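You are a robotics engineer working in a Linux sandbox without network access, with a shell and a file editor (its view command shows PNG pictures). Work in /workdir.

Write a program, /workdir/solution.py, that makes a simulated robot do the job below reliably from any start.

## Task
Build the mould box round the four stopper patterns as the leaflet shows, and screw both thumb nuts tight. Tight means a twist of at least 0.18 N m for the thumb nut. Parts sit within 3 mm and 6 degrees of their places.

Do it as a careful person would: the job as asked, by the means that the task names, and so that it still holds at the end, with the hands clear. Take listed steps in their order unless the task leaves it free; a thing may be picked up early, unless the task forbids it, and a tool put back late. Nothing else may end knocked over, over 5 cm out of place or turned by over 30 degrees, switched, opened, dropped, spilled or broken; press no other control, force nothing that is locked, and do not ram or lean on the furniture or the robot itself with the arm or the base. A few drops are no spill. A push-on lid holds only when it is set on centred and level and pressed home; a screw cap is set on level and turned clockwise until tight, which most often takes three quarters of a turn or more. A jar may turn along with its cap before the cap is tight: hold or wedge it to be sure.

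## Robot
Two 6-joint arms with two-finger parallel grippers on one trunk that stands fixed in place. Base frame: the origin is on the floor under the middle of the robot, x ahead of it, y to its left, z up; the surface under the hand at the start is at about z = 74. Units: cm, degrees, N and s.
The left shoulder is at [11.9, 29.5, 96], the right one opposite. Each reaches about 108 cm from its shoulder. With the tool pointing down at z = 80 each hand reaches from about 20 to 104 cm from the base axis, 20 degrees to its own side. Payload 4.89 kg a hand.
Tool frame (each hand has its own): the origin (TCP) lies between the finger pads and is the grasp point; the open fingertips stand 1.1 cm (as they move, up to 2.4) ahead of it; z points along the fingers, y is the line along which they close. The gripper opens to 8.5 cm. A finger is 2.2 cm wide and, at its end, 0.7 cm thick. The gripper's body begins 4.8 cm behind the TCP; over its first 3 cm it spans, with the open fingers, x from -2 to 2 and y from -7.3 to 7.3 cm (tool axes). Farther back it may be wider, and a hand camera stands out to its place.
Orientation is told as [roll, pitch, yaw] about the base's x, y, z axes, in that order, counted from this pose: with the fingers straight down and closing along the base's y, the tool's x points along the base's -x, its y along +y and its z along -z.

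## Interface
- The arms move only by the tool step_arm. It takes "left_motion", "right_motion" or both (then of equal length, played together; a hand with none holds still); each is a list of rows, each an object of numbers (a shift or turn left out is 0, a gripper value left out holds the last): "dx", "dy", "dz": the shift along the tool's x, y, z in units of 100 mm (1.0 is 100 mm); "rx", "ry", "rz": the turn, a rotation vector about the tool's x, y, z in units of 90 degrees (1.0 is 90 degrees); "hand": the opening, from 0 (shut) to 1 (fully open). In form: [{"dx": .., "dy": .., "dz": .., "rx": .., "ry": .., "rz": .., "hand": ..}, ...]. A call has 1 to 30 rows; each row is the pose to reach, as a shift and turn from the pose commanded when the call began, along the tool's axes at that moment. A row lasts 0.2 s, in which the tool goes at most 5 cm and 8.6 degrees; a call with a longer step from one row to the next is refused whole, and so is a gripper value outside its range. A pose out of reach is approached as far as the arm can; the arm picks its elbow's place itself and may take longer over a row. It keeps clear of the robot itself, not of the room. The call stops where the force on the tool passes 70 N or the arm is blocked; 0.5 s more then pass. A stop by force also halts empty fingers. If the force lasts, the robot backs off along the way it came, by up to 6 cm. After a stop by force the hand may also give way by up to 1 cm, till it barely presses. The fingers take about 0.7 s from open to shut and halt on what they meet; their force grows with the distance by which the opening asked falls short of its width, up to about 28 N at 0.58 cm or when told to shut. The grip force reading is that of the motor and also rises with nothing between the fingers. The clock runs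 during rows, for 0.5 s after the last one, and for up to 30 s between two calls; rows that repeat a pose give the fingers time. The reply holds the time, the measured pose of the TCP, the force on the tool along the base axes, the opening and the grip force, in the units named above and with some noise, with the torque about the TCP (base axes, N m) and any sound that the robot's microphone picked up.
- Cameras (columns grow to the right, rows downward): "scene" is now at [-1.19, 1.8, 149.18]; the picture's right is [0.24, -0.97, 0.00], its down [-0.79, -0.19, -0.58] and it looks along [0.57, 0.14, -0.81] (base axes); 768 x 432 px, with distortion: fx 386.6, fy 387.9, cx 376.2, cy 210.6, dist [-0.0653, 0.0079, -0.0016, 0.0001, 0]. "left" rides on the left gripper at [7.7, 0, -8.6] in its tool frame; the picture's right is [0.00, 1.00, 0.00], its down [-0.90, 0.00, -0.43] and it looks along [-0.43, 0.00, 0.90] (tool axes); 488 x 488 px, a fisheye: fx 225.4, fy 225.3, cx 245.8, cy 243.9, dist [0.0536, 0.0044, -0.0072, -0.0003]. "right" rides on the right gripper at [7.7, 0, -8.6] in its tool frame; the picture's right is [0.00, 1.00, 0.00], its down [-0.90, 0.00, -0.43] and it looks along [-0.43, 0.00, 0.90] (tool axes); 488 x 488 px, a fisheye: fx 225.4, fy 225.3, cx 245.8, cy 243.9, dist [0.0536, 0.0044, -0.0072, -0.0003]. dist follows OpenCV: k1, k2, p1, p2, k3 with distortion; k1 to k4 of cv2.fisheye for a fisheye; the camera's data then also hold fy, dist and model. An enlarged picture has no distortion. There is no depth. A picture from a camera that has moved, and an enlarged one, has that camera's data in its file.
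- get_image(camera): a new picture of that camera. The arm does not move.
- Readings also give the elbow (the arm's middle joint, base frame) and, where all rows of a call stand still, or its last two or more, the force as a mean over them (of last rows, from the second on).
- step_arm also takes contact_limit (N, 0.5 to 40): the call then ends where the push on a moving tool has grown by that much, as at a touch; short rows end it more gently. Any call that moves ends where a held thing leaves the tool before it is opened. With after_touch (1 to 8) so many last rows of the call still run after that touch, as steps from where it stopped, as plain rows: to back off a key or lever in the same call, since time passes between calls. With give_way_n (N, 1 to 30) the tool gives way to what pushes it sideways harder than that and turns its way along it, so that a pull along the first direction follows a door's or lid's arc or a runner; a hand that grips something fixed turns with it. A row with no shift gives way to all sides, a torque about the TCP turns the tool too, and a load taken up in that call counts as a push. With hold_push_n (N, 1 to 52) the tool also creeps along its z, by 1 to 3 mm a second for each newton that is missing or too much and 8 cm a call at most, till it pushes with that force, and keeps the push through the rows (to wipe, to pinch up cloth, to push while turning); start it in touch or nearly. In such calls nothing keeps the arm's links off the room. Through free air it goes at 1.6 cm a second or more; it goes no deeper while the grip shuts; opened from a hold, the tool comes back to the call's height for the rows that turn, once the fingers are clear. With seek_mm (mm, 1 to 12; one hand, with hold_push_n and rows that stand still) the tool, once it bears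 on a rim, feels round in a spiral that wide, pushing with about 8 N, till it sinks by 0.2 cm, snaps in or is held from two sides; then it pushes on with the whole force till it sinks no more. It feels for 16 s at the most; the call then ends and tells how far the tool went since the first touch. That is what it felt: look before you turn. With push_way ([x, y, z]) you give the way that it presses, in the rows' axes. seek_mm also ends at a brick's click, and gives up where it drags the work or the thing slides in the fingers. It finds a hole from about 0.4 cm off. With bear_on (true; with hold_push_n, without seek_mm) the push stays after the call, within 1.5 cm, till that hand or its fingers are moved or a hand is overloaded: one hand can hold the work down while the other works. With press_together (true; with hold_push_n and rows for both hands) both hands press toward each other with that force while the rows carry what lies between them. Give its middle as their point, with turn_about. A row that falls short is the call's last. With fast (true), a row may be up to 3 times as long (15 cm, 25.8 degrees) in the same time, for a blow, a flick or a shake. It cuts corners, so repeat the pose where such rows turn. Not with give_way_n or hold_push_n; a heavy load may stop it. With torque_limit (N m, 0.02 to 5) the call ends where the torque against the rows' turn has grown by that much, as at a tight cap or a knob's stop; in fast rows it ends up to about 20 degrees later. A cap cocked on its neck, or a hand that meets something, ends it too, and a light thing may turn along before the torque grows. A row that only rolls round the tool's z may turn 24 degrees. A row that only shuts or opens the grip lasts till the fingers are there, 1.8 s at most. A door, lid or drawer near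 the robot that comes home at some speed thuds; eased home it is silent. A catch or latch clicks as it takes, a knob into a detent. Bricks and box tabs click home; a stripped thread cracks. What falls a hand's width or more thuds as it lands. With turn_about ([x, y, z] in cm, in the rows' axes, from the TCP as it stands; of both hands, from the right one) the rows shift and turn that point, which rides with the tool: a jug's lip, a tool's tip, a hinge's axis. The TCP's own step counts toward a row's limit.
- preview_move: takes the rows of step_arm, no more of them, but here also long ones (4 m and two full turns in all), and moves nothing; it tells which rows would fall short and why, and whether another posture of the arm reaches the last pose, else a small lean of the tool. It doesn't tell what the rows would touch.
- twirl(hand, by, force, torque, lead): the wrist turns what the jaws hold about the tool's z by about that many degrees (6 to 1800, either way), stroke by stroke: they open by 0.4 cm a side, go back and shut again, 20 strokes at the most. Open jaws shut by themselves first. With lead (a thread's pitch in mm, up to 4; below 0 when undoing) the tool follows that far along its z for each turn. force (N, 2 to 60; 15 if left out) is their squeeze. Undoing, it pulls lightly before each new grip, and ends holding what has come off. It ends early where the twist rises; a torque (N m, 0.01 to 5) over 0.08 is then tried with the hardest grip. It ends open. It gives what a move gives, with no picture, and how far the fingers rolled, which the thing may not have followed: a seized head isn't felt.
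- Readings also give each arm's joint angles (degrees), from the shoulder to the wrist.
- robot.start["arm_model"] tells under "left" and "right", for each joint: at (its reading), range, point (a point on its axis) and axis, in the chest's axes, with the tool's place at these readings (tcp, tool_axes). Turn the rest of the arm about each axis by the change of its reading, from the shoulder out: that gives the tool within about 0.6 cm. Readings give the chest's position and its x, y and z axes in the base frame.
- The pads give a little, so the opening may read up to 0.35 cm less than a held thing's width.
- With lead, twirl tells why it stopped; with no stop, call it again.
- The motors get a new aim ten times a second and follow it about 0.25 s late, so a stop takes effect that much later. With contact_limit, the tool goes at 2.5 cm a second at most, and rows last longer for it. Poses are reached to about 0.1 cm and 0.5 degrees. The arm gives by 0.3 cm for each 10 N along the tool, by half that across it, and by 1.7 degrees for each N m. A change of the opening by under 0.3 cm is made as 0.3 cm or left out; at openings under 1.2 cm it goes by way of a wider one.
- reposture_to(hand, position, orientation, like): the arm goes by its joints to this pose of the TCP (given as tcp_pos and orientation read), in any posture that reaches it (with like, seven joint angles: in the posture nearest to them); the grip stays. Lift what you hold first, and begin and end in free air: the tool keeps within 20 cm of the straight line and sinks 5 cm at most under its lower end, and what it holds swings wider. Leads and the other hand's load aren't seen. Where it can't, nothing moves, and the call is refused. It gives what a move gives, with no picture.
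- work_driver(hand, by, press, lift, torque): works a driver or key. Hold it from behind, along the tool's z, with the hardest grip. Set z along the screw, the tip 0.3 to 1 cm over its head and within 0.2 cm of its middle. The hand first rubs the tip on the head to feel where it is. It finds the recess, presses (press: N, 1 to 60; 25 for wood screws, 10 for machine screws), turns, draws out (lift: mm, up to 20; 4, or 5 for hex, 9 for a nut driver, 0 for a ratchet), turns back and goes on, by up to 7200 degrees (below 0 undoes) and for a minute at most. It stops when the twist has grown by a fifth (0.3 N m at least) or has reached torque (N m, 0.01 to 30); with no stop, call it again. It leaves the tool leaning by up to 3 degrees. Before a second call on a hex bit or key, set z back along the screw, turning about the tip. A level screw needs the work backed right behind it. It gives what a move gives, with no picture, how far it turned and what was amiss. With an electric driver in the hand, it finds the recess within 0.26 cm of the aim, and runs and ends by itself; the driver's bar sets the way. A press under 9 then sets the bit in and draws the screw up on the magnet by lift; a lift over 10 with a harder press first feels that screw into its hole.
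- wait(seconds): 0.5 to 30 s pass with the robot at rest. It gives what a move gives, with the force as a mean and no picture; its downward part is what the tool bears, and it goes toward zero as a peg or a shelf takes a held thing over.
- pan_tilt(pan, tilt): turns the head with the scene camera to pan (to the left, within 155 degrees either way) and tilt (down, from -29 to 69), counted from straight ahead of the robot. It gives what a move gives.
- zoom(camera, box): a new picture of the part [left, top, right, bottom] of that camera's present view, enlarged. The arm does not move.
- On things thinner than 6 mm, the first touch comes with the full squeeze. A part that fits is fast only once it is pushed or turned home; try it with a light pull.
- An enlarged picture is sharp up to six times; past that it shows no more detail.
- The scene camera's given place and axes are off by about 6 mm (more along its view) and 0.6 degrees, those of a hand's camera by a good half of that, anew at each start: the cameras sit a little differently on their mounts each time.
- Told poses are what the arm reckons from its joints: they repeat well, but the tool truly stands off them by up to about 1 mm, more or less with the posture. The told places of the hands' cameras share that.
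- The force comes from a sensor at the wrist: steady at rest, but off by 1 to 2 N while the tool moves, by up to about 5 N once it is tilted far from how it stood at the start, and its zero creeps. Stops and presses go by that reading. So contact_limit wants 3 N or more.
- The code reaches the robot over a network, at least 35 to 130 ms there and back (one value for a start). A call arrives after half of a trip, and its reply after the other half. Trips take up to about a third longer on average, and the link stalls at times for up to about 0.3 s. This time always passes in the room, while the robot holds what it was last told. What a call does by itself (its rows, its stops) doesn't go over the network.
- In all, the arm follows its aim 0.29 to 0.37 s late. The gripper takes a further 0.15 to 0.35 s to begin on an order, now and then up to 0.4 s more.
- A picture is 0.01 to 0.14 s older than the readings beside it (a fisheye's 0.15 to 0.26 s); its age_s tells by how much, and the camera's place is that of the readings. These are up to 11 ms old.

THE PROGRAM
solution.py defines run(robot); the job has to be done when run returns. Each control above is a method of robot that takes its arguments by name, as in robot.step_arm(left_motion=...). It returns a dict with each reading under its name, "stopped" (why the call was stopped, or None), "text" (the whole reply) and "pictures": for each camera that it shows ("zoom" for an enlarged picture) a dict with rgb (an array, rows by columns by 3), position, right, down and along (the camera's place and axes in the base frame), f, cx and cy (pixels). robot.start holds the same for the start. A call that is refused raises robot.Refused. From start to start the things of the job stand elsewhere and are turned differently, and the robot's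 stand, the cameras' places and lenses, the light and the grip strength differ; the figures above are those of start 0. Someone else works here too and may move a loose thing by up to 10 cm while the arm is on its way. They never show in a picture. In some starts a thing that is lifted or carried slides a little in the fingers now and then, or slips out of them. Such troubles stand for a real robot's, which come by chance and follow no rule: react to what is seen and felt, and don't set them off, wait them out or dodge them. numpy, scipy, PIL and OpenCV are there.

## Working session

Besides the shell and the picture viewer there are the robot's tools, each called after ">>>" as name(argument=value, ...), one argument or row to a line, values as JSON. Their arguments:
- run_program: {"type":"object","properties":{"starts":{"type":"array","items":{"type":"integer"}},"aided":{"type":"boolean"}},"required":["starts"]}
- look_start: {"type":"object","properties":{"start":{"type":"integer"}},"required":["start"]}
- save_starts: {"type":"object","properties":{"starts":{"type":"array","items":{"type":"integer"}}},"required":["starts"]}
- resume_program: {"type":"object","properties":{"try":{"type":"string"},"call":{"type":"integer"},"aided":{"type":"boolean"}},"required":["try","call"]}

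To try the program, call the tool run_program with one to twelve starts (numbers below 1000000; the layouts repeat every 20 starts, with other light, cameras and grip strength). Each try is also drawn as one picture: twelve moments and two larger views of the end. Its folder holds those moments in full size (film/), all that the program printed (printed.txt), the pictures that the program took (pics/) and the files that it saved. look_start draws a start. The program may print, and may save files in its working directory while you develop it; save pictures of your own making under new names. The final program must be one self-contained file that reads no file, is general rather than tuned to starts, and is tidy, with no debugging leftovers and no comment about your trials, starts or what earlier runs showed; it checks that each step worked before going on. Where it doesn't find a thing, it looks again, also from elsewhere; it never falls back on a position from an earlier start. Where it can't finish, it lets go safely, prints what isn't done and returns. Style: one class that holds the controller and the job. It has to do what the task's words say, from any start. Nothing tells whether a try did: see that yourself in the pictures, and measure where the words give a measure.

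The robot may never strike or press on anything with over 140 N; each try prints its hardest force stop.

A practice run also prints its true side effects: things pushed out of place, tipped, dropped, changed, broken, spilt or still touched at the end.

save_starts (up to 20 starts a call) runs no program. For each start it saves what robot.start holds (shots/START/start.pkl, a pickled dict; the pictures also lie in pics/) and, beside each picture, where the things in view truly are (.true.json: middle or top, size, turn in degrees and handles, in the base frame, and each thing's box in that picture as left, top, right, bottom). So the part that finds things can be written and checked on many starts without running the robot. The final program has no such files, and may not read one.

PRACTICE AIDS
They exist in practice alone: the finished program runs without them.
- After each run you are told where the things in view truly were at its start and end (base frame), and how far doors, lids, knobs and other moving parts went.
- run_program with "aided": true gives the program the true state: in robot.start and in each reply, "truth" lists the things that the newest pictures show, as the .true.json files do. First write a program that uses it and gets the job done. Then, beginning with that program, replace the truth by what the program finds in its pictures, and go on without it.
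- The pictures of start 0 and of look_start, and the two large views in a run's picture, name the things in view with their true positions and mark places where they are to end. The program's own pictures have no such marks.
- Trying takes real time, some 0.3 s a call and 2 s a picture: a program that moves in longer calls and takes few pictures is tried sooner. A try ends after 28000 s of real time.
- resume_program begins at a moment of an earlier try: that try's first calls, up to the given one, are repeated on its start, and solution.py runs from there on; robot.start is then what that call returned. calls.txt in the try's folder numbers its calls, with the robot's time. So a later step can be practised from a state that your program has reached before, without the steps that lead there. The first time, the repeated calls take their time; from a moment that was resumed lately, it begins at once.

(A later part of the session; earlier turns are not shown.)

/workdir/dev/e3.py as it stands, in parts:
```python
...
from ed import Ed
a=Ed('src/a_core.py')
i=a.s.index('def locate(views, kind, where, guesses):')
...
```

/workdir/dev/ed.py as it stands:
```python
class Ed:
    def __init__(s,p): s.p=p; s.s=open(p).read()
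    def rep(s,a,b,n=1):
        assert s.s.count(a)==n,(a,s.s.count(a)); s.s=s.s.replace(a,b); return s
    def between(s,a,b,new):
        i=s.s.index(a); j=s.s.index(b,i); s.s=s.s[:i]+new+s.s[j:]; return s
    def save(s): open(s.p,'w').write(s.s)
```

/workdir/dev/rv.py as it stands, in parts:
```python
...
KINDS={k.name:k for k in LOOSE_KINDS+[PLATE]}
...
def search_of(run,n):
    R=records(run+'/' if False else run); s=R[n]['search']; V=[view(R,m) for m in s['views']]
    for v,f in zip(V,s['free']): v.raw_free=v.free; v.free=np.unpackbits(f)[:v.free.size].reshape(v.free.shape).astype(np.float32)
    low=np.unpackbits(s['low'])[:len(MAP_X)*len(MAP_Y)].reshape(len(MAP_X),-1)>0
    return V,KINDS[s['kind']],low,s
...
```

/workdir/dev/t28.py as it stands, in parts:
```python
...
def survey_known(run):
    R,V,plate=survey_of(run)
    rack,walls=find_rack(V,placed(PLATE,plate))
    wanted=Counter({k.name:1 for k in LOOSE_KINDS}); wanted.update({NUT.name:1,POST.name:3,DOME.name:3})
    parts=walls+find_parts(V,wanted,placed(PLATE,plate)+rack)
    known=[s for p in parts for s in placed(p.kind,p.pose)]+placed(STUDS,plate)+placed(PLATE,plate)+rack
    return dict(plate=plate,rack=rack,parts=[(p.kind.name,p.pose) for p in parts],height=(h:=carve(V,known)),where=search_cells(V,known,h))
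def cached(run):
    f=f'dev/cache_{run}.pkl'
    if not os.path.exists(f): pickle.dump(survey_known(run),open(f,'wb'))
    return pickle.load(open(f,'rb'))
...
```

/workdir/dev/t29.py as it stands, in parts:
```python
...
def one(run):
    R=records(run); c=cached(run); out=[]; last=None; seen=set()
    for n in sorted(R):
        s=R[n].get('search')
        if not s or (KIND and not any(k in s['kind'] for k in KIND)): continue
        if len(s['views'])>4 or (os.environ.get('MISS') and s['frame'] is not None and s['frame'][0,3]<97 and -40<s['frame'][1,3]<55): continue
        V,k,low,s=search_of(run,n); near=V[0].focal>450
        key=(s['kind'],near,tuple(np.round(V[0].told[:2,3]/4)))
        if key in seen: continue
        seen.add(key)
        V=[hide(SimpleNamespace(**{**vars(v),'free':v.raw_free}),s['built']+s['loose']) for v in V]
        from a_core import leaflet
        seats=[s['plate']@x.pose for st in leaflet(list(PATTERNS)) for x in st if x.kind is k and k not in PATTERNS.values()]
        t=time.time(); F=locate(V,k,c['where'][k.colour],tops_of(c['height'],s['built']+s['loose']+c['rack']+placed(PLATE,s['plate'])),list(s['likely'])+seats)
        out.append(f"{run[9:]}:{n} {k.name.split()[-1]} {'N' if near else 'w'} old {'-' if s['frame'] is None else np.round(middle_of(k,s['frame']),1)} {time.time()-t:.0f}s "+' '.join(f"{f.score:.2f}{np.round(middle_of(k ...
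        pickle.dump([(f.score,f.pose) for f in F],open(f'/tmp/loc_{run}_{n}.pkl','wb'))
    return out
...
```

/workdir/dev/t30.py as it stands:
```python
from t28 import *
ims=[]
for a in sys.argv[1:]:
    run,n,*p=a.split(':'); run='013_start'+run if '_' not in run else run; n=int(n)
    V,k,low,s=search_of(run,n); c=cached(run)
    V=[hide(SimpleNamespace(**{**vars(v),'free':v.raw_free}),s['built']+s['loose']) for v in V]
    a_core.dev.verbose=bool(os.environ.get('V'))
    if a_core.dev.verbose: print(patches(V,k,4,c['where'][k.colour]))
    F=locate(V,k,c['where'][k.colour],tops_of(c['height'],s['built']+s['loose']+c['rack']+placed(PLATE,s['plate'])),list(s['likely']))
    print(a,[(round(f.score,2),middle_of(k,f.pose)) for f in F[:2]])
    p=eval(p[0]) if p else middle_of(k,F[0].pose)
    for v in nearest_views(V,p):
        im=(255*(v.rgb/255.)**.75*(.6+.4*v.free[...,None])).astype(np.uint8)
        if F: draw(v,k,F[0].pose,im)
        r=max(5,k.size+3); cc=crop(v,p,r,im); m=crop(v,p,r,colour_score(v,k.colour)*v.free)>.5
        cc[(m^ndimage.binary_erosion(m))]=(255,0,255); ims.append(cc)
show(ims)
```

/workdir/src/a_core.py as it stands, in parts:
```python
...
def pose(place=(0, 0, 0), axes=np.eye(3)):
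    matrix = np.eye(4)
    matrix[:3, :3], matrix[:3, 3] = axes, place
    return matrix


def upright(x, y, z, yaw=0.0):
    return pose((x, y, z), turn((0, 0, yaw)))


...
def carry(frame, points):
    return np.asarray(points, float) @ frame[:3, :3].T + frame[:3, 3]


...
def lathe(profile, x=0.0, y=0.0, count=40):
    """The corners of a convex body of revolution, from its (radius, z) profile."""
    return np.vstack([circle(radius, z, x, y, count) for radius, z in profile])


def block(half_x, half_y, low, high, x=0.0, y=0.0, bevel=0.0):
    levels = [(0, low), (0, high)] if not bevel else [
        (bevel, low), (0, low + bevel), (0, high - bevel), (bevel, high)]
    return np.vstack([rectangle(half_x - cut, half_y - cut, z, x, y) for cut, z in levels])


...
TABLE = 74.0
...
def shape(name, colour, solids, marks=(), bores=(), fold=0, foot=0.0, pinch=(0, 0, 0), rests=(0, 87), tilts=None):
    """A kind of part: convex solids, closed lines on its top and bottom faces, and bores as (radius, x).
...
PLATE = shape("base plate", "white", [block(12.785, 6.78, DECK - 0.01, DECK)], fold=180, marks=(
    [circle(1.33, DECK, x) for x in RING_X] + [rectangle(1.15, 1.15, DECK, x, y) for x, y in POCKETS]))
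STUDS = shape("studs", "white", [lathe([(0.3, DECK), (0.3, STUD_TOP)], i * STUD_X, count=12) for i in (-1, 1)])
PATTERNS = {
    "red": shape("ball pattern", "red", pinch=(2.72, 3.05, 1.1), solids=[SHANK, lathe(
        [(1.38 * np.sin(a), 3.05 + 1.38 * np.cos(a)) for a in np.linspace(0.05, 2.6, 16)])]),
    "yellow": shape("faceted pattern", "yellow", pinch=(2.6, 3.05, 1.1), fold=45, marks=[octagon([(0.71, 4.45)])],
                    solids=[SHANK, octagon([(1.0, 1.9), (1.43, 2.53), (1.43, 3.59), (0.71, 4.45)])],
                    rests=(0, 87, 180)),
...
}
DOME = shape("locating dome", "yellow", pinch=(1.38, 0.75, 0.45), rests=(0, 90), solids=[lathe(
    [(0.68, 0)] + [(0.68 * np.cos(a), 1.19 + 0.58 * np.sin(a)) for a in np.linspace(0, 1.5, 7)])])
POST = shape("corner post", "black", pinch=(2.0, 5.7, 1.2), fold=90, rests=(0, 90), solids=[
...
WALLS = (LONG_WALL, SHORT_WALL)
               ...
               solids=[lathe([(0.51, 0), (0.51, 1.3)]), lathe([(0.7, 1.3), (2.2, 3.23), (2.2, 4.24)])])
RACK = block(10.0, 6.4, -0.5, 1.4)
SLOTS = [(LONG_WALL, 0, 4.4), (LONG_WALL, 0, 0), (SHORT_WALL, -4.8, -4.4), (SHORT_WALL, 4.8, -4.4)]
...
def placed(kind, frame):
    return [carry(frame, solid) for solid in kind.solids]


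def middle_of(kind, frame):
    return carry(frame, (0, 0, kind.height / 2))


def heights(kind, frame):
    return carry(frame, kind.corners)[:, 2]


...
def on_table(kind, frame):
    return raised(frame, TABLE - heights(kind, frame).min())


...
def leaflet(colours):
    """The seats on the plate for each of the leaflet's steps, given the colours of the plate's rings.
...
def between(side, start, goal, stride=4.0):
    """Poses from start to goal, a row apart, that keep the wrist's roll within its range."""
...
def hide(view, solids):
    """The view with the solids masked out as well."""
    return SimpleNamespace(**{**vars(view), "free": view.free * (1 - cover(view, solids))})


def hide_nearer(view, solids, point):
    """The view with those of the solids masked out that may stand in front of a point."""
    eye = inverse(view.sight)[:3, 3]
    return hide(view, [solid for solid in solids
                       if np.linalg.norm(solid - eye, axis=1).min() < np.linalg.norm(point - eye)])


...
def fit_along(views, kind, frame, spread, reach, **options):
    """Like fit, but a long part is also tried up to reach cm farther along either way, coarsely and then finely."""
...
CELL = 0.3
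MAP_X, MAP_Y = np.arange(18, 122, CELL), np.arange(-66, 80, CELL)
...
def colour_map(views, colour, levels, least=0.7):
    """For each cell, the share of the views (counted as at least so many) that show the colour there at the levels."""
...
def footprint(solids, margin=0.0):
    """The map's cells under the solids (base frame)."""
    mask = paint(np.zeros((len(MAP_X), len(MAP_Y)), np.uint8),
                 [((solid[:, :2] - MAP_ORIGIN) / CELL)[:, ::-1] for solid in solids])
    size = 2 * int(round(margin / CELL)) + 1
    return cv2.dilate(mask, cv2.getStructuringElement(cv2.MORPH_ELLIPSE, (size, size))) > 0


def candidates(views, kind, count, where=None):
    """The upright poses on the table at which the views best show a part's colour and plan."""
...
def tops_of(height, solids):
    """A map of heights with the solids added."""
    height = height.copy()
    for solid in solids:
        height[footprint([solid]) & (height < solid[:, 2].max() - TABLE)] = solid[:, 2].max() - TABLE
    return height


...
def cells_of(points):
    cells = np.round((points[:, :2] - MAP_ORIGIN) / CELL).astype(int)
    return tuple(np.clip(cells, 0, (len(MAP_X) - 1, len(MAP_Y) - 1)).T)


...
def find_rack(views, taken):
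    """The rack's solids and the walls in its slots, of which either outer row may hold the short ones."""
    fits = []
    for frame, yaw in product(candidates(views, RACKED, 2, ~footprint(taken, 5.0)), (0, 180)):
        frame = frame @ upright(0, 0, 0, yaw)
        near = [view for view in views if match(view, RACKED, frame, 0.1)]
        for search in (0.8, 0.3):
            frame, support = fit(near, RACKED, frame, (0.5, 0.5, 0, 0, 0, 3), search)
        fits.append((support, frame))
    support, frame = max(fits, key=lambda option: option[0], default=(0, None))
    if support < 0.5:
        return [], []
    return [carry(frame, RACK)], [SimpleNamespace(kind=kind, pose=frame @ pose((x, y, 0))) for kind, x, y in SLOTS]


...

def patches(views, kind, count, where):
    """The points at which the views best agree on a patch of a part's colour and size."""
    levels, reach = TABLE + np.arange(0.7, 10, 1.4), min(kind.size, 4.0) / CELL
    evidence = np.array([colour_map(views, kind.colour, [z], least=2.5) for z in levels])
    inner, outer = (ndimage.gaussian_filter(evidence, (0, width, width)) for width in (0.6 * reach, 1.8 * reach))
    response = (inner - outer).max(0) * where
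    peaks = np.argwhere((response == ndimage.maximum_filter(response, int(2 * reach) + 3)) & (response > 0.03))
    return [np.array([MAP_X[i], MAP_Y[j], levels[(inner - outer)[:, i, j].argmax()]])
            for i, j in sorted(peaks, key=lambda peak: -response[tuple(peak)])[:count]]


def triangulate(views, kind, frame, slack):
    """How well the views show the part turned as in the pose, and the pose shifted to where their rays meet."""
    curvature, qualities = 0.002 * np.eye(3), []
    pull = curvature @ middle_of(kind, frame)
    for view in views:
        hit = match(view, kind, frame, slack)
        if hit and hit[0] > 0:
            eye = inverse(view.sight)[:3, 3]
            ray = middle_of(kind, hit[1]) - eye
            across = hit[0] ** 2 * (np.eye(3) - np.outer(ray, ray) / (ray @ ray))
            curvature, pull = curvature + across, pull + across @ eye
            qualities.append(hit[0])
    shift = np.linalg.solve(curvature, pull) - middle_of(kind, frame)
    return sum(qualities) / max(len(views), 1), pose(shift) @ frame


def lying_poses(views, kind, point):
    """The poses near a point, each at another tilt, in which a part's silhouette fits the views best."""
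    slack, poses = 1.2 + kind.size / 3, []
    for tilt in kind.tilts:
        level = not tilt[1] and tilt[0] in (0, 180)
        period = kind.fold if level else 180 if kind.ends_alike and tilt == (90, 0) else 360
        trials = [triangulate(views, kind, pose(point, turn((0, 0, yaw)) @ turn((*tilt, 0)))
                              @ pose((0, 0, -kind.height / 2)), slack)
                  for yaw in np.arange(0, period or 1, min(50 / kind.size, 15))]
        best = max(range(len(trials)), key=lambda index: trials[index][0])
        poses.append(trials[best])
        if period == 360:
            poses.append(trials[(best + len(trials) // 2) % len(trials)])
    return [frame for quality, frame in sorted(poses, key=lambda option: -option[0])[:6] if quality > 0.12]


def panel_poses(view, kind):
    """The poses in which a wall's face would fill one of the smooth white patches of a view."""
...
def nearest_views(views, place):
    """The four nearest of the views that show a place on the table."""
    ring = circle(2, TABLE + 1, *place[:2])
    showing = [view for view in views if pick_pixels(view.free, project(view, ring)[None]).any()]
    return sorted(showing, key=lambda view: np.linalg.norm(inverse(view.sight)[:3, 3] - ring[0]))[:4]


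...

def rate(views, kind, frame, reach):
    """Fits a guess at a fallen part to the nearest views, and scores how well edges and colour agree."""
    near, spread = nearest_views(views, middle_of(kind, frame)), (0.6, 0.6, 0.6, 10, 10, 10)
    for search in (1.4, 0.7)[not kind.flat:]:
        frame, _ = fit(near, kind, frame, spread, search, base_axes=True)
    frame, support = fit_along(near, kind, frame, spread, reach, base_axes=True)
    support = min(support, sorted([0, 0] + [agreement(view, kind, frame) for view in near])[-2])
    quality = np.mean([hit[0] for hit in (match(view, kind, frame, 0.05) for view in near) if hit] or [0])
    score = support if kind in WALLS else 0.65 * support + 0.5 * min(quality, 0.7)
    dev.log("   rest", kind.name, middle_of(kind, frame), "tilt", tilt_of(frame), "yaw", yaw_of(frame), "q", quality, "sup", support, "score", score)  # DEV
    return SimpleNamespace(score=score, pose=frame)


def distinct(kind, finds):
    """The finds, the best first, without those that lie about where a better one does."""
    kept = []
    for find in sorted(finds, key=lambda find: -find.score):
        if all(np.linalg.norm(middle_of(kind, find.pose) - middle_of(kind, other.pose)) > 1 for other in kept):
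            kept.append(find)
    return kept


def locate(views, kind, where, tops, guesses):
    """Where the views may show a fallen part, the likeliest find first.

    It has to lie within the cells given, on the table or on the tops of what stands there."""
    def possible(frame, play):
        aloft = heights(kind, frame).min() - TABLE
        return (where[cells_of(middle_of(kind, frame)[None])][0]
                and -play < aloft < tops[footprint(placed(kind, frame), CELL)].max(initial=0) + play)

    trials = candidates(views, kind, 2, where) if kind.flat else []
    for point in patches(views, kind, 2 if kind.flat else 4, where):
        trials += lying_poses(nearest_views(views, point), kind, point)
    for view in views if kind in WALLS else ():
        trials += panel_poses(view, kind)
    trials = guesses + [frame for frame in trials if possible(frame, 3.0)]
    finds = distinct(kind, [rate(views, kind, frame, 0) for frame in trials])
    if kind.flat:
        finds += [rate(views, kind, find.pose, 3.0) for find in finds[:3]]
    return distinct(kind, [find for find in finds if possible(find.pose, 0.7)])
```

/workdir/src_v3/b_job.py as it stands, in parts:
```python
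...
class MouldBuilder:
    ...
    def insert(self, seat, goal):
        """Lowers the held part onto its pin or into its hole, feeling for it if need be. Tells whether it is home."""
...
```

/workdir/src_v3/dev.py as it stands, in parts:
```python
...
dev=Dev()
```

View /workdir/view/a.png

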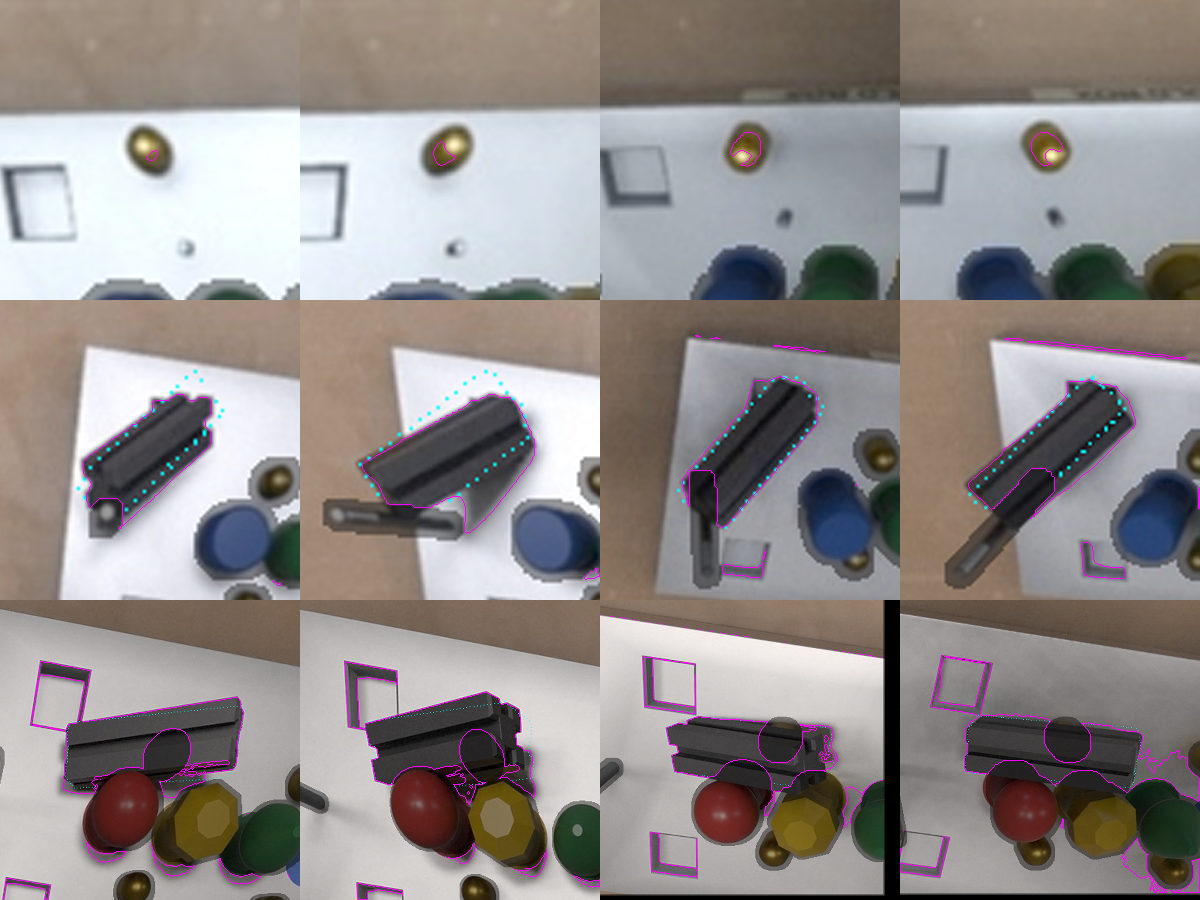

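```bash
cd /workdir && cat > /tmp/e4.py <<'E'
import sys; sys.path.insert(0,'dev')
from ed import Ed
e=Ed('src/a_core.py')
e.between('def patches(','def triangulate(','''def patches(views, kind, count, where, tops):
    """The points at which the views best agree on a patch of a part's colour and size."""
    levels, reach = np.arange(0.7, 10, 1.4), min(kind.size, 4.0) / CELL
    evidence = np.array([colour_map(views, kind.colour, [TABLE + z], least=2.5) for z in levels])
    inner, outer = (ndimage.gaussian_filter(evidence, (0, width, width)) for width in (0.6 * reach, 1.8 * reach))
    borne = levels[:, None, None] < ndimage.maximum_filter(tops, int(2 * reach)) + kind.size + 0.7
    stack = (inner - outer) * borne * where
    response = stack.max(0)
    peaks = np.argwhere((response == ndimage.maximum_filter(response, int(2 * reach) + 3)) & (response > 0.02))
    return [np.array([MAP_X[i], MAP_Y[j], TABLE + levels[stack[:, i, j].argmax()]])
            for i, j in sorted(peaks, key=lambda peak: -response[tuple(peak)])[:count]]


''')
e.rep("[:6] if quality > 0.12]","[:6] if quality > 0.05]")
e.rep("patches(views, kind, 2 if kind.flat else 4, where)","patches(views, kind, 2 if kind.flat else 5, where, tops)")
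e.rep('''    if kind.flat:
        finds += [rate(views, kind, find.pose, 3.0) for find in finds[:3]]
''','''    spins = (0, kind.fold / 3, -kind.fold / 3) if kind.fold in (45, 90) else [0]
    finds += [rate(views, kind, find.pose @ upright(0, 0, 0, spin), 3.0) for find in finds[:3] for spin in spins]
''')
e.rep('''    frame, support = fit_along(near, kind, frame, spread, reach, base_axes=True)
    support = min(''','''    if heights(kind, frame).min() < TABLE + 0.3:
        frame, spread = on_table(kind, frame), (0.3, 0.3, 0.03, 5, 5, 5)
    frame, support = fit_along(near, kind, frame, spread, reach, base_axes=True)
    support = min(''')
e.rep('pinch=(1.38, 0.75, 0.45), rests=(0, 90), solids=[lathe(','pinch=(1.38, 0.75, 0.45), rests=(0, 90), tilts=[(0, 0), (90, 0)],\n             solids=[lathe(')
e.rep('''solids=[lathe(
    [(0.68, 0)] + [(0.68 * np.cos(a), 1.19 + 0.58 * np.sin(a)) for a in np.linspace(0, 1.5, 7)])])''','''solids=[lathe([(0.68, 0)] + [(0.68 * np.cos(a), 1.19 + 0.58 * np.sin(a))
                                          for a in np.linspace(0, 1.5, 7)])])''')
e.save()
Ed('dev/t30.py').rep("    if a_core.dev.verbose: print(patches(V,k,4,c['where'][k.colour]))\n","").save()
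E
python /tmp/e4.py;  python dev/t30.py 13:94 11:144 18:182 13:153 3:51; OMP_NUM_THREADS=1 timeout 500 python dev/t29.py '013*' -bar -nut -funnel | awk '{$4="";print}' | cut -c1-130
```

```text
13:94 [(np.float64(0.75), array([64.58,  0.51, 76.7 ])), (np.float64(0.29), array([100.08,  52.44,  75.81]))]
11:144 [(0.97, array([64.95,  1.85, 78.15])), (np.float64(0.54), array([65.2 ,  1.64, 77.02]))]
18:182 [(np.float64(0.95), array([59.08, -4.02, 78.22])), (np.float64(0.54), array([59.42, -4.03, 76.72]))]
13:153 [(0.91, array([ 73.17, -21.56,  74.88]))]
3:51 [(np.float64(0.73), array([59.05,  5.54, 78.29]))]
1:409 bar w  - 13s 0.94[72.6 7.8 82.3]t1 0.67[72.8 7.5 79.8]t14
1:520 nut w  [79.9 -30. 74.7] 5s 0.82[79.8 -30. 74.8]t6
1:524 nut N  [79.9 -30. 74.7] 2s 0.96[79.9 -30. 74.7]t2
1:535 nut w  [105.1 57.3 75.4] 3s 0.75[57.9 -11.4 74.8]t6 0.60[75.9 -47.4 75.8]t96
1:539 nut N  - 5s
1:567 nut N  [57.9 -11.4 74.7] 2s 0.81[57.9 -11.4 74.8]t4
11:522 bar w  [81.9 11.1 75.7] 16s 0.53[82.2 -2.4 76.4]t20 0.46[82.3 0.8 75.6]t128
11:526 bar N  [81.8 11.1 75.7] 16s 0.62[82.2 -0.8 76.1]t11 0.58[82.2 -2.3 76. ]t10
11:553 nut w  [51.9 -19.7 74.7] 3s 0.87[51.9 -19.7 74.7]t1 0.54[70.9 -48.6 76.1]t93
11:557 nut N  [51.9 -19.7 74.8] 2s 0.91[51.9 -19.7 74.7]t1
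11:578 funnel w  [70.7 -47.7 75.4] 3s 0.86[69.4 10.7 80.7]t2 0.83[68.5 10.9 83.2]t145
11:582 funnel N  - 5s
12:315 bar w  - 18s 0.66[45.6 8. 81.1]t14 0.58[37. 9.2 80.4]t13
12:441 funnel w  [66.9 -1.6 75.4] 4s 0.92[66.9 -1.6 75.5]t63 0.71[62.4 -44.8 76. ]t70
12:445 funnel N  [66.9 -1.6 75.4] 3s 0.85[66.9 -1.6 75.4]t62 0.62[67.4 -0.1 76.8]t154
12:459 funnel w  [60.1 -47.7 75.4] 4s 0.93[47.8 7.7 82.3]t6
12:463 funnel N  - 4s
12:491 funnel N  [47.9 7.8 82.4] 8s 0.88[47.9 7.8 82.4]t3 0.71[47.1 8.3 83.3]t40
13:374 bar w  [80.6 3.8 74.4] 14s 0.88[80.4 3.8 75. ]t10 0.76[80.1 3.9 76.2]t22
13:378 bar N  [80.5 3.8 74.5] 14s 0.81[80.4 3.8 74.8]t12 0.63[79.8 15.2 78. ]t25
13:520 nut w  [73.9 -12. 74.7] 6s 0.82[73.8 -12. 74.8]t4
13:524 nut N  [73.8 -12. 74.7] 3s 0.89[73.8 -12. 74.7]t2
13:531 nut w  [73.6 -43. 74.7] 4s 0.86[73.6 -43. 74.7]t3
13:535 nut N  [73.6 -43. 74.7] 5s 0.89[73.6 -43. 74.7]t3
14:424 bar w  - 20s 0.70[57.6 8.8 81.2]t27 0.68[58. 8.5 80.1]t137
14:549 funnel w  [53.1 -12.9 75.4] 4s 0.83[53.1 -12.9 75.5]t64 0.62[54.3 -12.2 77. ]t137
14:553 funnel N  [53.1 -12.9 75.4] 4s 0.83[53.1 -12.9 75.4]t62 0.56[54.4 -12. 77. ]t139
14:567 funnel w  - 3s
14:595 funnel N  [31.7 12.6 75.5] 3s 0.77[31.7 12.6 75.4]t62 0.62[32. 13.7 76.8]t158
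14:637 funnel N  [35.8 7.6 75.5] 4s 0.83[35.8 7.6 75.4]t62
14:655 funnel N  [40.8 0.1 75.7] 4s 0.84[40.8 0.1 75.7]t69 0.53[39.7 1.5 77.3]t148
14:669 funnel w  - 6s 0.82[57.4 4. 82.3]t5 0.63[56.9 4.5 83.2]t14
14:697 funnel N  [57.4 3.9 82.4] 9s 0.95[57.4 3.9 82.4]t4 0.69[58. 3.4 83.1]t44
16:305 bar w  - 20s 0.64[63.3 7. 81.4]t18 0.46[64.6 7.1 81.2]t12
16:433 funnel w  [75.1 -56.8 75.4] 5s 0.79[64.7 7.7 82.6]t32 0.68[64.9 6.5 82.9]t103
16:437 funnel N  - 11s
18:448 bar w  - 19s 0.67[62.1 0.3 81.5]t8
18:573 funnel w  [70.2 -57.6 75.4] 4s 0.92[62.1 0.3 82.5]t4 0.66[70.6 -54.6 76.1]t32
18:577 funnel N  [71.6 -57.7 76.1] 10s
18:583 funnel w  [71.4 -57.4 76.6] 6s
18:596 funnel w  - 3s 0.52[61.1 -26.2 76.9]t153
18:624 funnel N  [61.9 -26. 77.3] 4s 0.62[61.4 -25.9 77.1]t171 0.55[62.5 -25.2 75.7]t53
19:274 bar w  - 13s
19:399 funnel w  [67. -37.9 76.1] 5s
19:403 funnel N  [66.8 -37.8 76.2] 5s
19:413 funnel w  [57.6 -15.9 75.4] 4s 0.63[56.5 -14.5 77. ]t146 0.56[57.6 -15.8 75.5]t58
19:417 funnel N  [57.3 -14.8 77.3] 4s 0.66[56.6 -14.6 77. ]t144 0.66[56.7 -16. 77. ]t146
19:423 funnel w  [56.9 -15.1 77.3] 3s 0.61[55.9 -15. 77.3]t154 0.60[57.3 -15.4 76.9]t150
3:314 bar w  - 19s 0.60[58.9 10.8 82.7]t115 0.48[58.8 14. 82.2]t115
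3:417 nut w  [63.1 -10.3 74.7] 2s 0.76[63. -10.2 74.7]t5
3:421 nut N  [63. -10.3 74.8] 2s 0.84[63.1 -10.3 74.8]t4
3:436 nut w  [73.7 24.3 74.7] 3s 0.88[73.5 24.2 74.8]t6
3:440 nut N  [73.6 24.3 74.6] 4s 0.90[73.6 24.3 74.7]t179
3:473 funnel w  [48. -24.1 75.4] 4s 0.83[48. -24.1 75.5]t63 0.60[48.3 -25.4 77. ]t147
3:477 funnel N  [48.1 -24.2 75.5] 3s 0.78[48.1 -24.2 75.4]t62
3:491 funnel w  [45.8 11.7 75.5] 4s 0.86[45.8 11.8 75.5]t63 0.62[46. 11.9 76.9]t113
3:495 funnel N  [45.7 11.7 75.5] 3s 0.78[45.7 11.7 75.5]t62 0.52[44.9 13. 76.9]t150
3:509 funnel w  - 5s 0.83[59.4 10.6 82.8]t5
3:585 funnel N  - 5s
6:370 bar w  - 18s 0.96[54.9 17.7 81.2]t5 0.62[52.8 16.7 81.4]t6
6:617 bar w  [64.1 20.6 76.3] 18s 0.55[76.4 15.2 76.2]t3
6:655 nut w  [63.4 19.4 77.1] 7s
6:659 nut N  [63.4 19.5 77.1] 4s
6:683 funnel w  [64.2 20.5 79.2] 2s
6:687 funnel N  [64.3 20.6 79.3] 3s
6:693 funnel w  [64.3 20.5 79.2] 2s
7:250 bar w  - 19s 0.48[52.6 10.5 80.9]t22
7:361 nut w  [57.5 11.5 76.3] 2s 0.84[57.4 11.5 76.4]t19
7:365 nut N  [57.5 11.5 76.5] 2s 0.89[57.5 11.5 76.5]t176
7:370 nut w  [57.4 11.5 76.3] 3s 0.85[57.3 11.5 76.3]t17
7:374 nut N  [57.4 11.5 76.5] 2s 0.82[57.4 11.5 76.4]t163
7:407 funnel w  [65.1 -52.3 75.4] 4s 0.88[52.2 5.4 82.3]t3 0.53[51.6 5.5 83.1]t8
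7:411 funnel N  [66.5 -52.6 76.7] 5s
7:421 funnel w  [52.3 -29. 77.2] 3s 0.60[51.5 -30. 77. ]t145 0.60[52.2 -28.6 77. ]t145
7:425 funnel N  - 3s 0.58[52.3 -28.7 76.9]t147 0.49[51.2 -30.1 77. ]t128
8:338 nut w  [93.4 51.2 75.4] 2s
8:342 nut N  - 6s
8:370 nut N  - 2s 0.78[45.5 -9.2 75.5]t108 0.50[45.4 -9.3 76.6]t57
```

View /workdir/view/a.png

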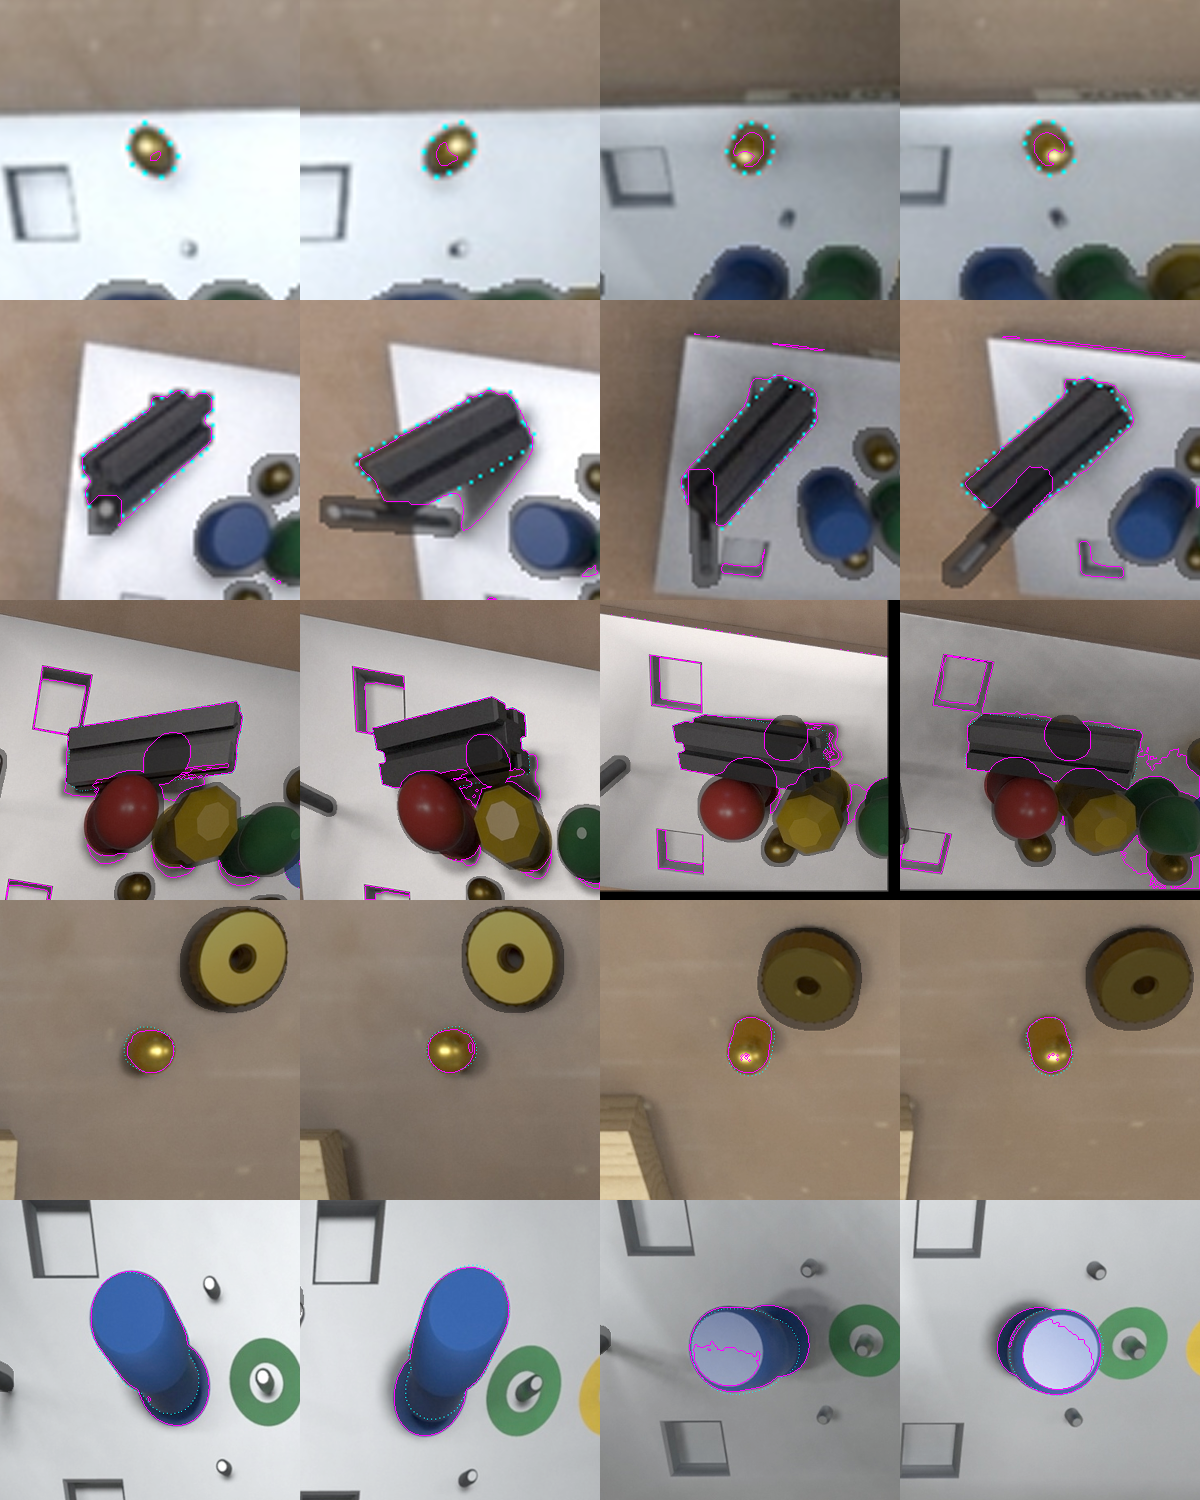

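```bash
cd /workdir && sed -i 's/show(ims)/show(ims,4,260)/' dev/t30.py && python dev/t30.py 11:526 12:315 14:424 19:274:62,5,80 19:417 7:425
```

```text
11:526 [(np.float64(0.62), array([82.17, -0.82, 76.06])), (np.float64(0.58), array([82.24, -2.33, 76.04]))]
12:315 [(np.float64(0.66), array([45.58,  8.05, 81.09])), (np.float64(0.58), array([36.98,  9.22, 80.4 ]))]
14:424 [(np.float64(0.7), array([57.62,  8.78, 81.2 ])), (np.float64(0.68), array([58.05,  8.46, 80.06]))]
19:274:62,5,80 [(np.float64(0.36), array([65.37, 26.23, 82.45])), (np.float64(0.35), array([78.51, 23.71, 74.93]))]
19:417 [(np.float64(0.66), array([ 56.62, -14.57,  77.  ])), (np.float64(0.66), array([ 56.67, -16.02,  76.99]))]
7:425 [(np.float64(0.58), array([ 52.34, -28.65,  76.94])), (np.float64(0.49), array([ 51.15, -30.09,  77.05]))]
```

View /workdir/view/a.png

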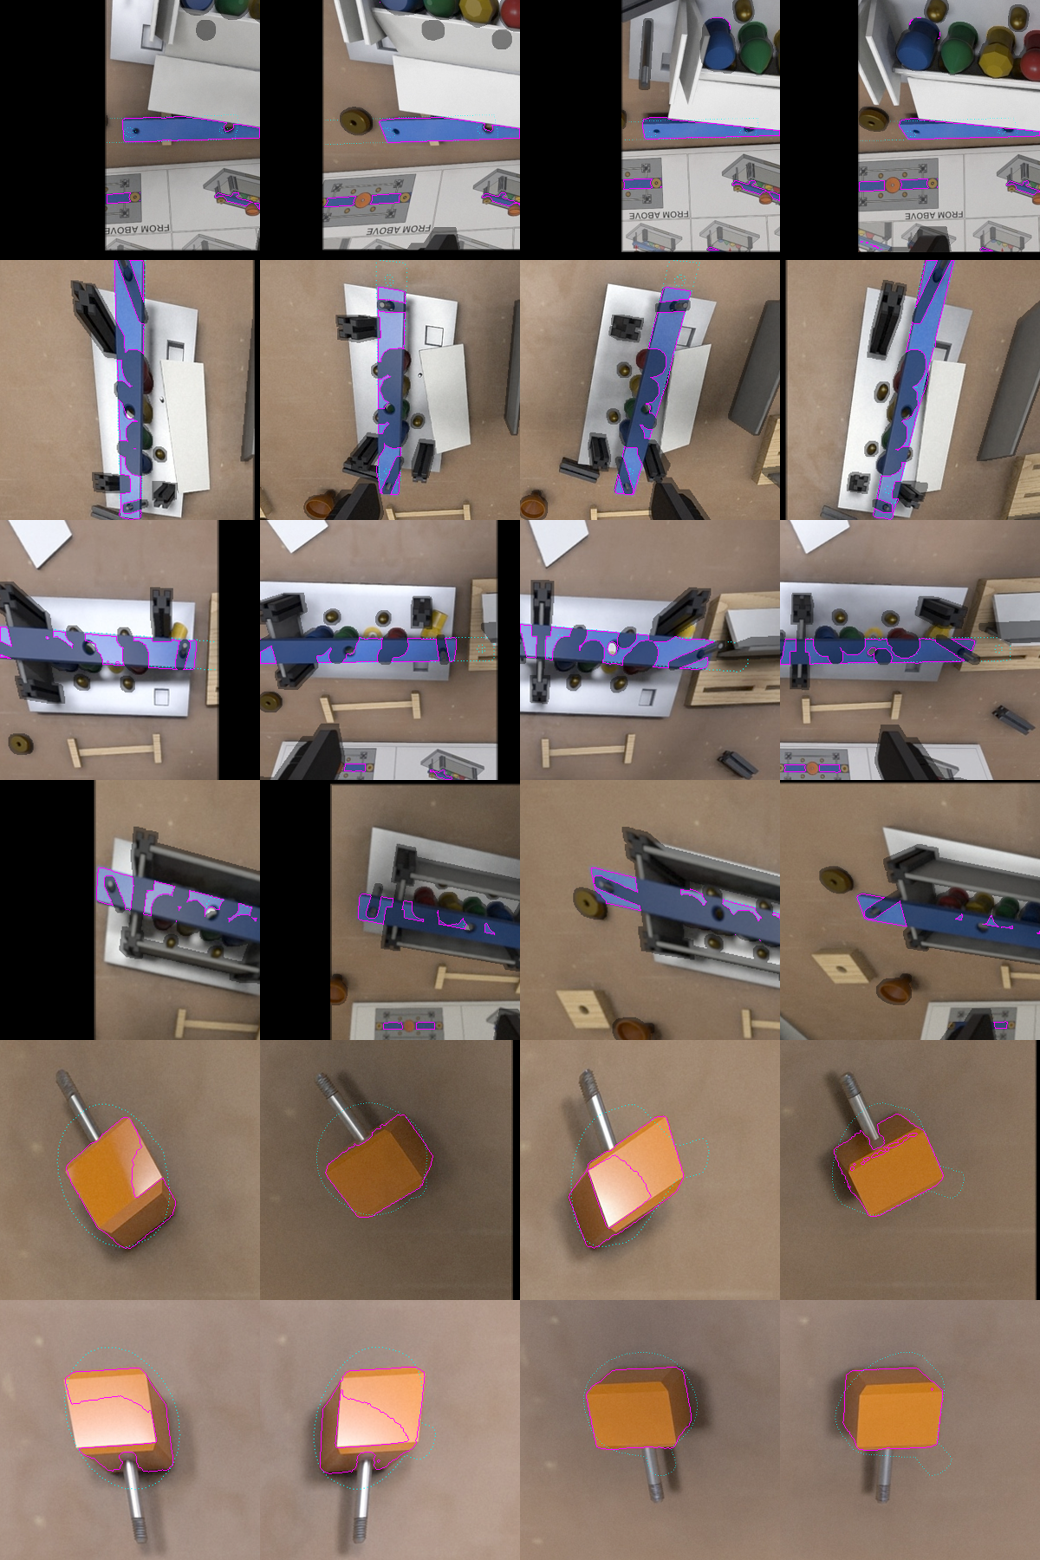

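```bash
cd /workdir && cat > /tmp/e5.py <<'E'
import sys; sys.path.insert(0,'dev')
from ed import Ed
e=Ed('src/a_core.py')
e.rep('''    return hide(view, [solid for solid in solids
                       if np.linalg.norm(solid - eye, axis=1).min() < np.linalg.norm(point - eye)])''','''    return hide(view, [solid for solid in solids if solid[:, 2].max() > point[2] - 0.3
                       and np.linalg.norm(solid - eye, axis=1).min() < np.linalg.norm(point - eye)])''')
e.rep('''def rate(views, kind, frame, reach):
    """Fits a guess at a fallen part to the nearest views, and scores how well edges and colour agree."""
    near, spread = nearest_views(views, middle_of(kind, frame)), (0.6, 0.6, 0.6, 10, 10, 10)
''','''def rate(views, kind, frame, solids, reach):
    """Fits a guess at a fallen part to the nearest views, and scores how well edges and colour agree."""
    middle, spread = middle_of(kind, frame), (0.6, 0.6, 0.6, 10, 10, 10)
    near = [hide_nearer(view, solids, middle) for view in nearest_views(views, middle)]
''')
i=e.s.index('def locate(')
e.s=e.s[:i]+'''def locate(views, kind, where, height, known, guesses):
    """Where the views may show a fallen part, the likeliest find first.

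    It has to lie within the cells given, on the table or on what stands there: the known things
    (each a kind and a pose) and those of the map of heights."""
    def possible(frame, play):
        aloft = heights(kind, frame).min() - TABLE
        return (where[cells_of(middle_of(kind, frame)[None])][0]
                and -play < aloft < tops[footprint(placed(kind, frame), CELL)].max(initial=0) + play)

    solids, tops = solids_of(known), tops_of(height, solids_of(known))
    alike = solids_of([(other, frame) for other, frame in known if other.colour == kind.colour and other is not PLATE])
    views = [hide(view, alike) for view in views]
    trials = candidates(views, kind, 2, where) if kind.flat else []
    for point in patches(views, kind, 2 if kind.flat else 5, where, tops):
        trials += lying_poses(nearest_views(views, point), kind, point)
    for view in views if kind in WALLS else ():
        trials += panel_poses(view, kind)
    trials = guesses + [frame for frame in trials if possible(frame, 3.0)]
    finds = distinct(kind, [rate(views, kind, frame, solids, 0) for frame in trials])
    spins = (0, kind.fold / 3, -kind.fold / 3) if kind.fold in (45, 90) else [0]
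    finds += [rate(views, kind, find.pose @ upright(0, 0, 0, spin), solids, 3) for find in finds[:3] for spin in spins]
    alike = [SimpleNamespace(score=9, pose=frame) for other, frame in known if other is kind]
    return distinct(kind, alike + [find for find in finds if possible(find.pose, 0.7)])[len(alike):]
'''
e.rep('''def middle_of(kind''','''def solids_of(things):
    return [solid for kind, frame in things for solid in placed(kind, frame)]


def middle_of(kind''')
e.rep("RACK = block(10.0, 6.4, -0.5, 1.4)",'RACK = shape("rack", "wood", [block(10.0, 6.4, -0.5, 1.4)])')
e.rep('''    """The rack's solids and the walls in its slots''','''    """The rack (a list of its kind and pose) and the walls in its slots''')
e.rep("return [carry(frame, RACK)], [","return [(RACK, frame)], [")
e.rep("find.pose) - middle_of(kind, other.pose)) > 1 for","find.pose) - middle_of(kind, other.pose)) > 1.2 for")
e.save()
e=Ed('dev/t28.py')
e.rep("+placed(PLATE,plate)+rack\n","+placed(PLATE,plate)+solids_of(rack)\n").rep("placed(PLATE,plate)+rack)","placed(PLATE,plate)+solids_of(rack))").rep("rack=rack,","rack=solids_of(rack),")
e.rep("def cached(run):",'''def known_of(s,c):
    out=[]; S=s['built']+s['loose']; i=0; allk=[k for k in KINDS.values() if k is not PLATE]+[STUDS]
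    while i<len(S):
        for k in allk:
            n=len(k.solids)
            if [len(x) for x in S[i:i+n]]!=[len(x) for x in k.solids]: continue
            A=k.corners; B=np.vstack(S[i:i+n]); R_,e_=Rotation.align_vectors(B-B.mean(0),A-A.mean(0))
            if e_<.3: out.append((k,pose(B.mean(0)-R_.apply(A.mean(0)),R_.as_matrix()))); i+=n; break
        else: raise Exception('unknown solid')
    A=RACK.corners; B=c['rack'][0]; R_,e_=Rotation.align_vectors(B-B.mean(0),A-A.mean(0))
    return out+[(PLATE,s['plate']),(RACK,pose(B.mean(0)-R_.apply(A.mean(0)),R_.as_matrix()))]
def relocate(run,n):
    V,k,low,s=search_of(run,n); c=cached(run)
    for v in V: v.free=v.raw_free
    known=known_of(s,c)
    seats=[s['plate']@x.pose for st in leaflet(list(PATTERNS)) for x in st if x.kind is k and k not in PATTERNS.values()]
    return V,k,s,c,known,locate(V,k,c['where'][k.colour],c['height'],known,list(s['likely'])+seats)
def cached(run):''')
e.save()
e=Ed('dev/t29.py')
e.between("        V=[hide(","        out.append","        t=time.time(); V,k,s,c,known,F=relocate(run,n)\n").save()
e=Ed('dev/t30.py')
e.between("    V,k,low,s=","    print(a,","    a_core.dev.verbose=bool(os.environ.get('V')); V,k,s,c,known,F=relocate(run,n)\n").save()
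E
python /tmp/e5.py; OMP_NUM_THREADS=1 timeout 570 python dev/t29.py '013*' -bar | awk '{$4="";print}' | cut -c1-130; python dev/t30.py 3:209 7:250 3:314 16:305
```

```text
1:409 bar w  - 16s 0.91[72.6 7.8 82.2]t3 0.68[72.3 5.8 82.2]t3
11:522 bar w  [81.9 11.1 75.7] 17s 0.50[82.3 0.9 75.8]t3 0.47[82.1 -1.4 76.4]t20
11:526 bar N  [81.8 11.1 75.7] 19s 0.58[82.3 -1.1 75.7]t0
12:315 bar w  - 22s 0.89[47.8 7.7 81.2]t7 0.67[45.8 8. 81.1]t14
13:374 bar w  [80.6 3.8 74.4] 16s 0.78[80.1 3.9 76.2]t19 0.75[80.2 5.8 76.1]t22
13:378 bar N  [80.5 3.8 74.5] 17s 0.81[80.4 3.8 74.7]t10 0.75[80.1 5.3 75.9]t20
14:424 bar w  - 19s 0.87[57.5 4. 81.5]t11 0.58[57.4 1. 81.9]t15
16:305 bar w  - 20s 0.84[64.6 7.1 81.3]t12 0.58[74.6 7.9 80.5]t16
18:448 bar w  - 19s 0.78[62.1 0.3 81.5]t8 0.53[61.6 -10.7 80. ]t8
19:274 bar w  - 20s 0.90[63. 14.3 82.4]t5 0.62[63.3 16.1 82.4]t9
3:314 bar w  - 19s 0.90[59.4 10.7 81.5]t8 0.67[59.4 8.7 81.7]t14
6:370 bar w  - 21s 0.93[54.9 17.7 81.2]t4 0.67[53.1 16.8 81.4]t7
6:617 bar w  [64.1 20.6 76.3] 20s 0.55[76.4 15.2 76.2]t3
7:250 bar w  - 20s 0.83[52.2 5.4 81.2]t11 0.63[52.2 7.4 81.5]t18
3:209 [(0.83, array([59.13,  5.34, 80.85])), (0.62, array([88.31, 53.64, 78.99]))]
7:250 [(0.83, array([52.18,  5.45, 81.22])), (np.float64(0.63), array([52.21,  7.39, 81.48]))]
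3:314 [(0.9, array([59.37, 10.66, 81.49])), (0.67, array([59.39,  8.72, 81.71]))]
16:305 [(0.84, array([64.61,  7.09, 81.26])), (np.float64(0.58), array([74.62,  7.91, 80.53]))]
```

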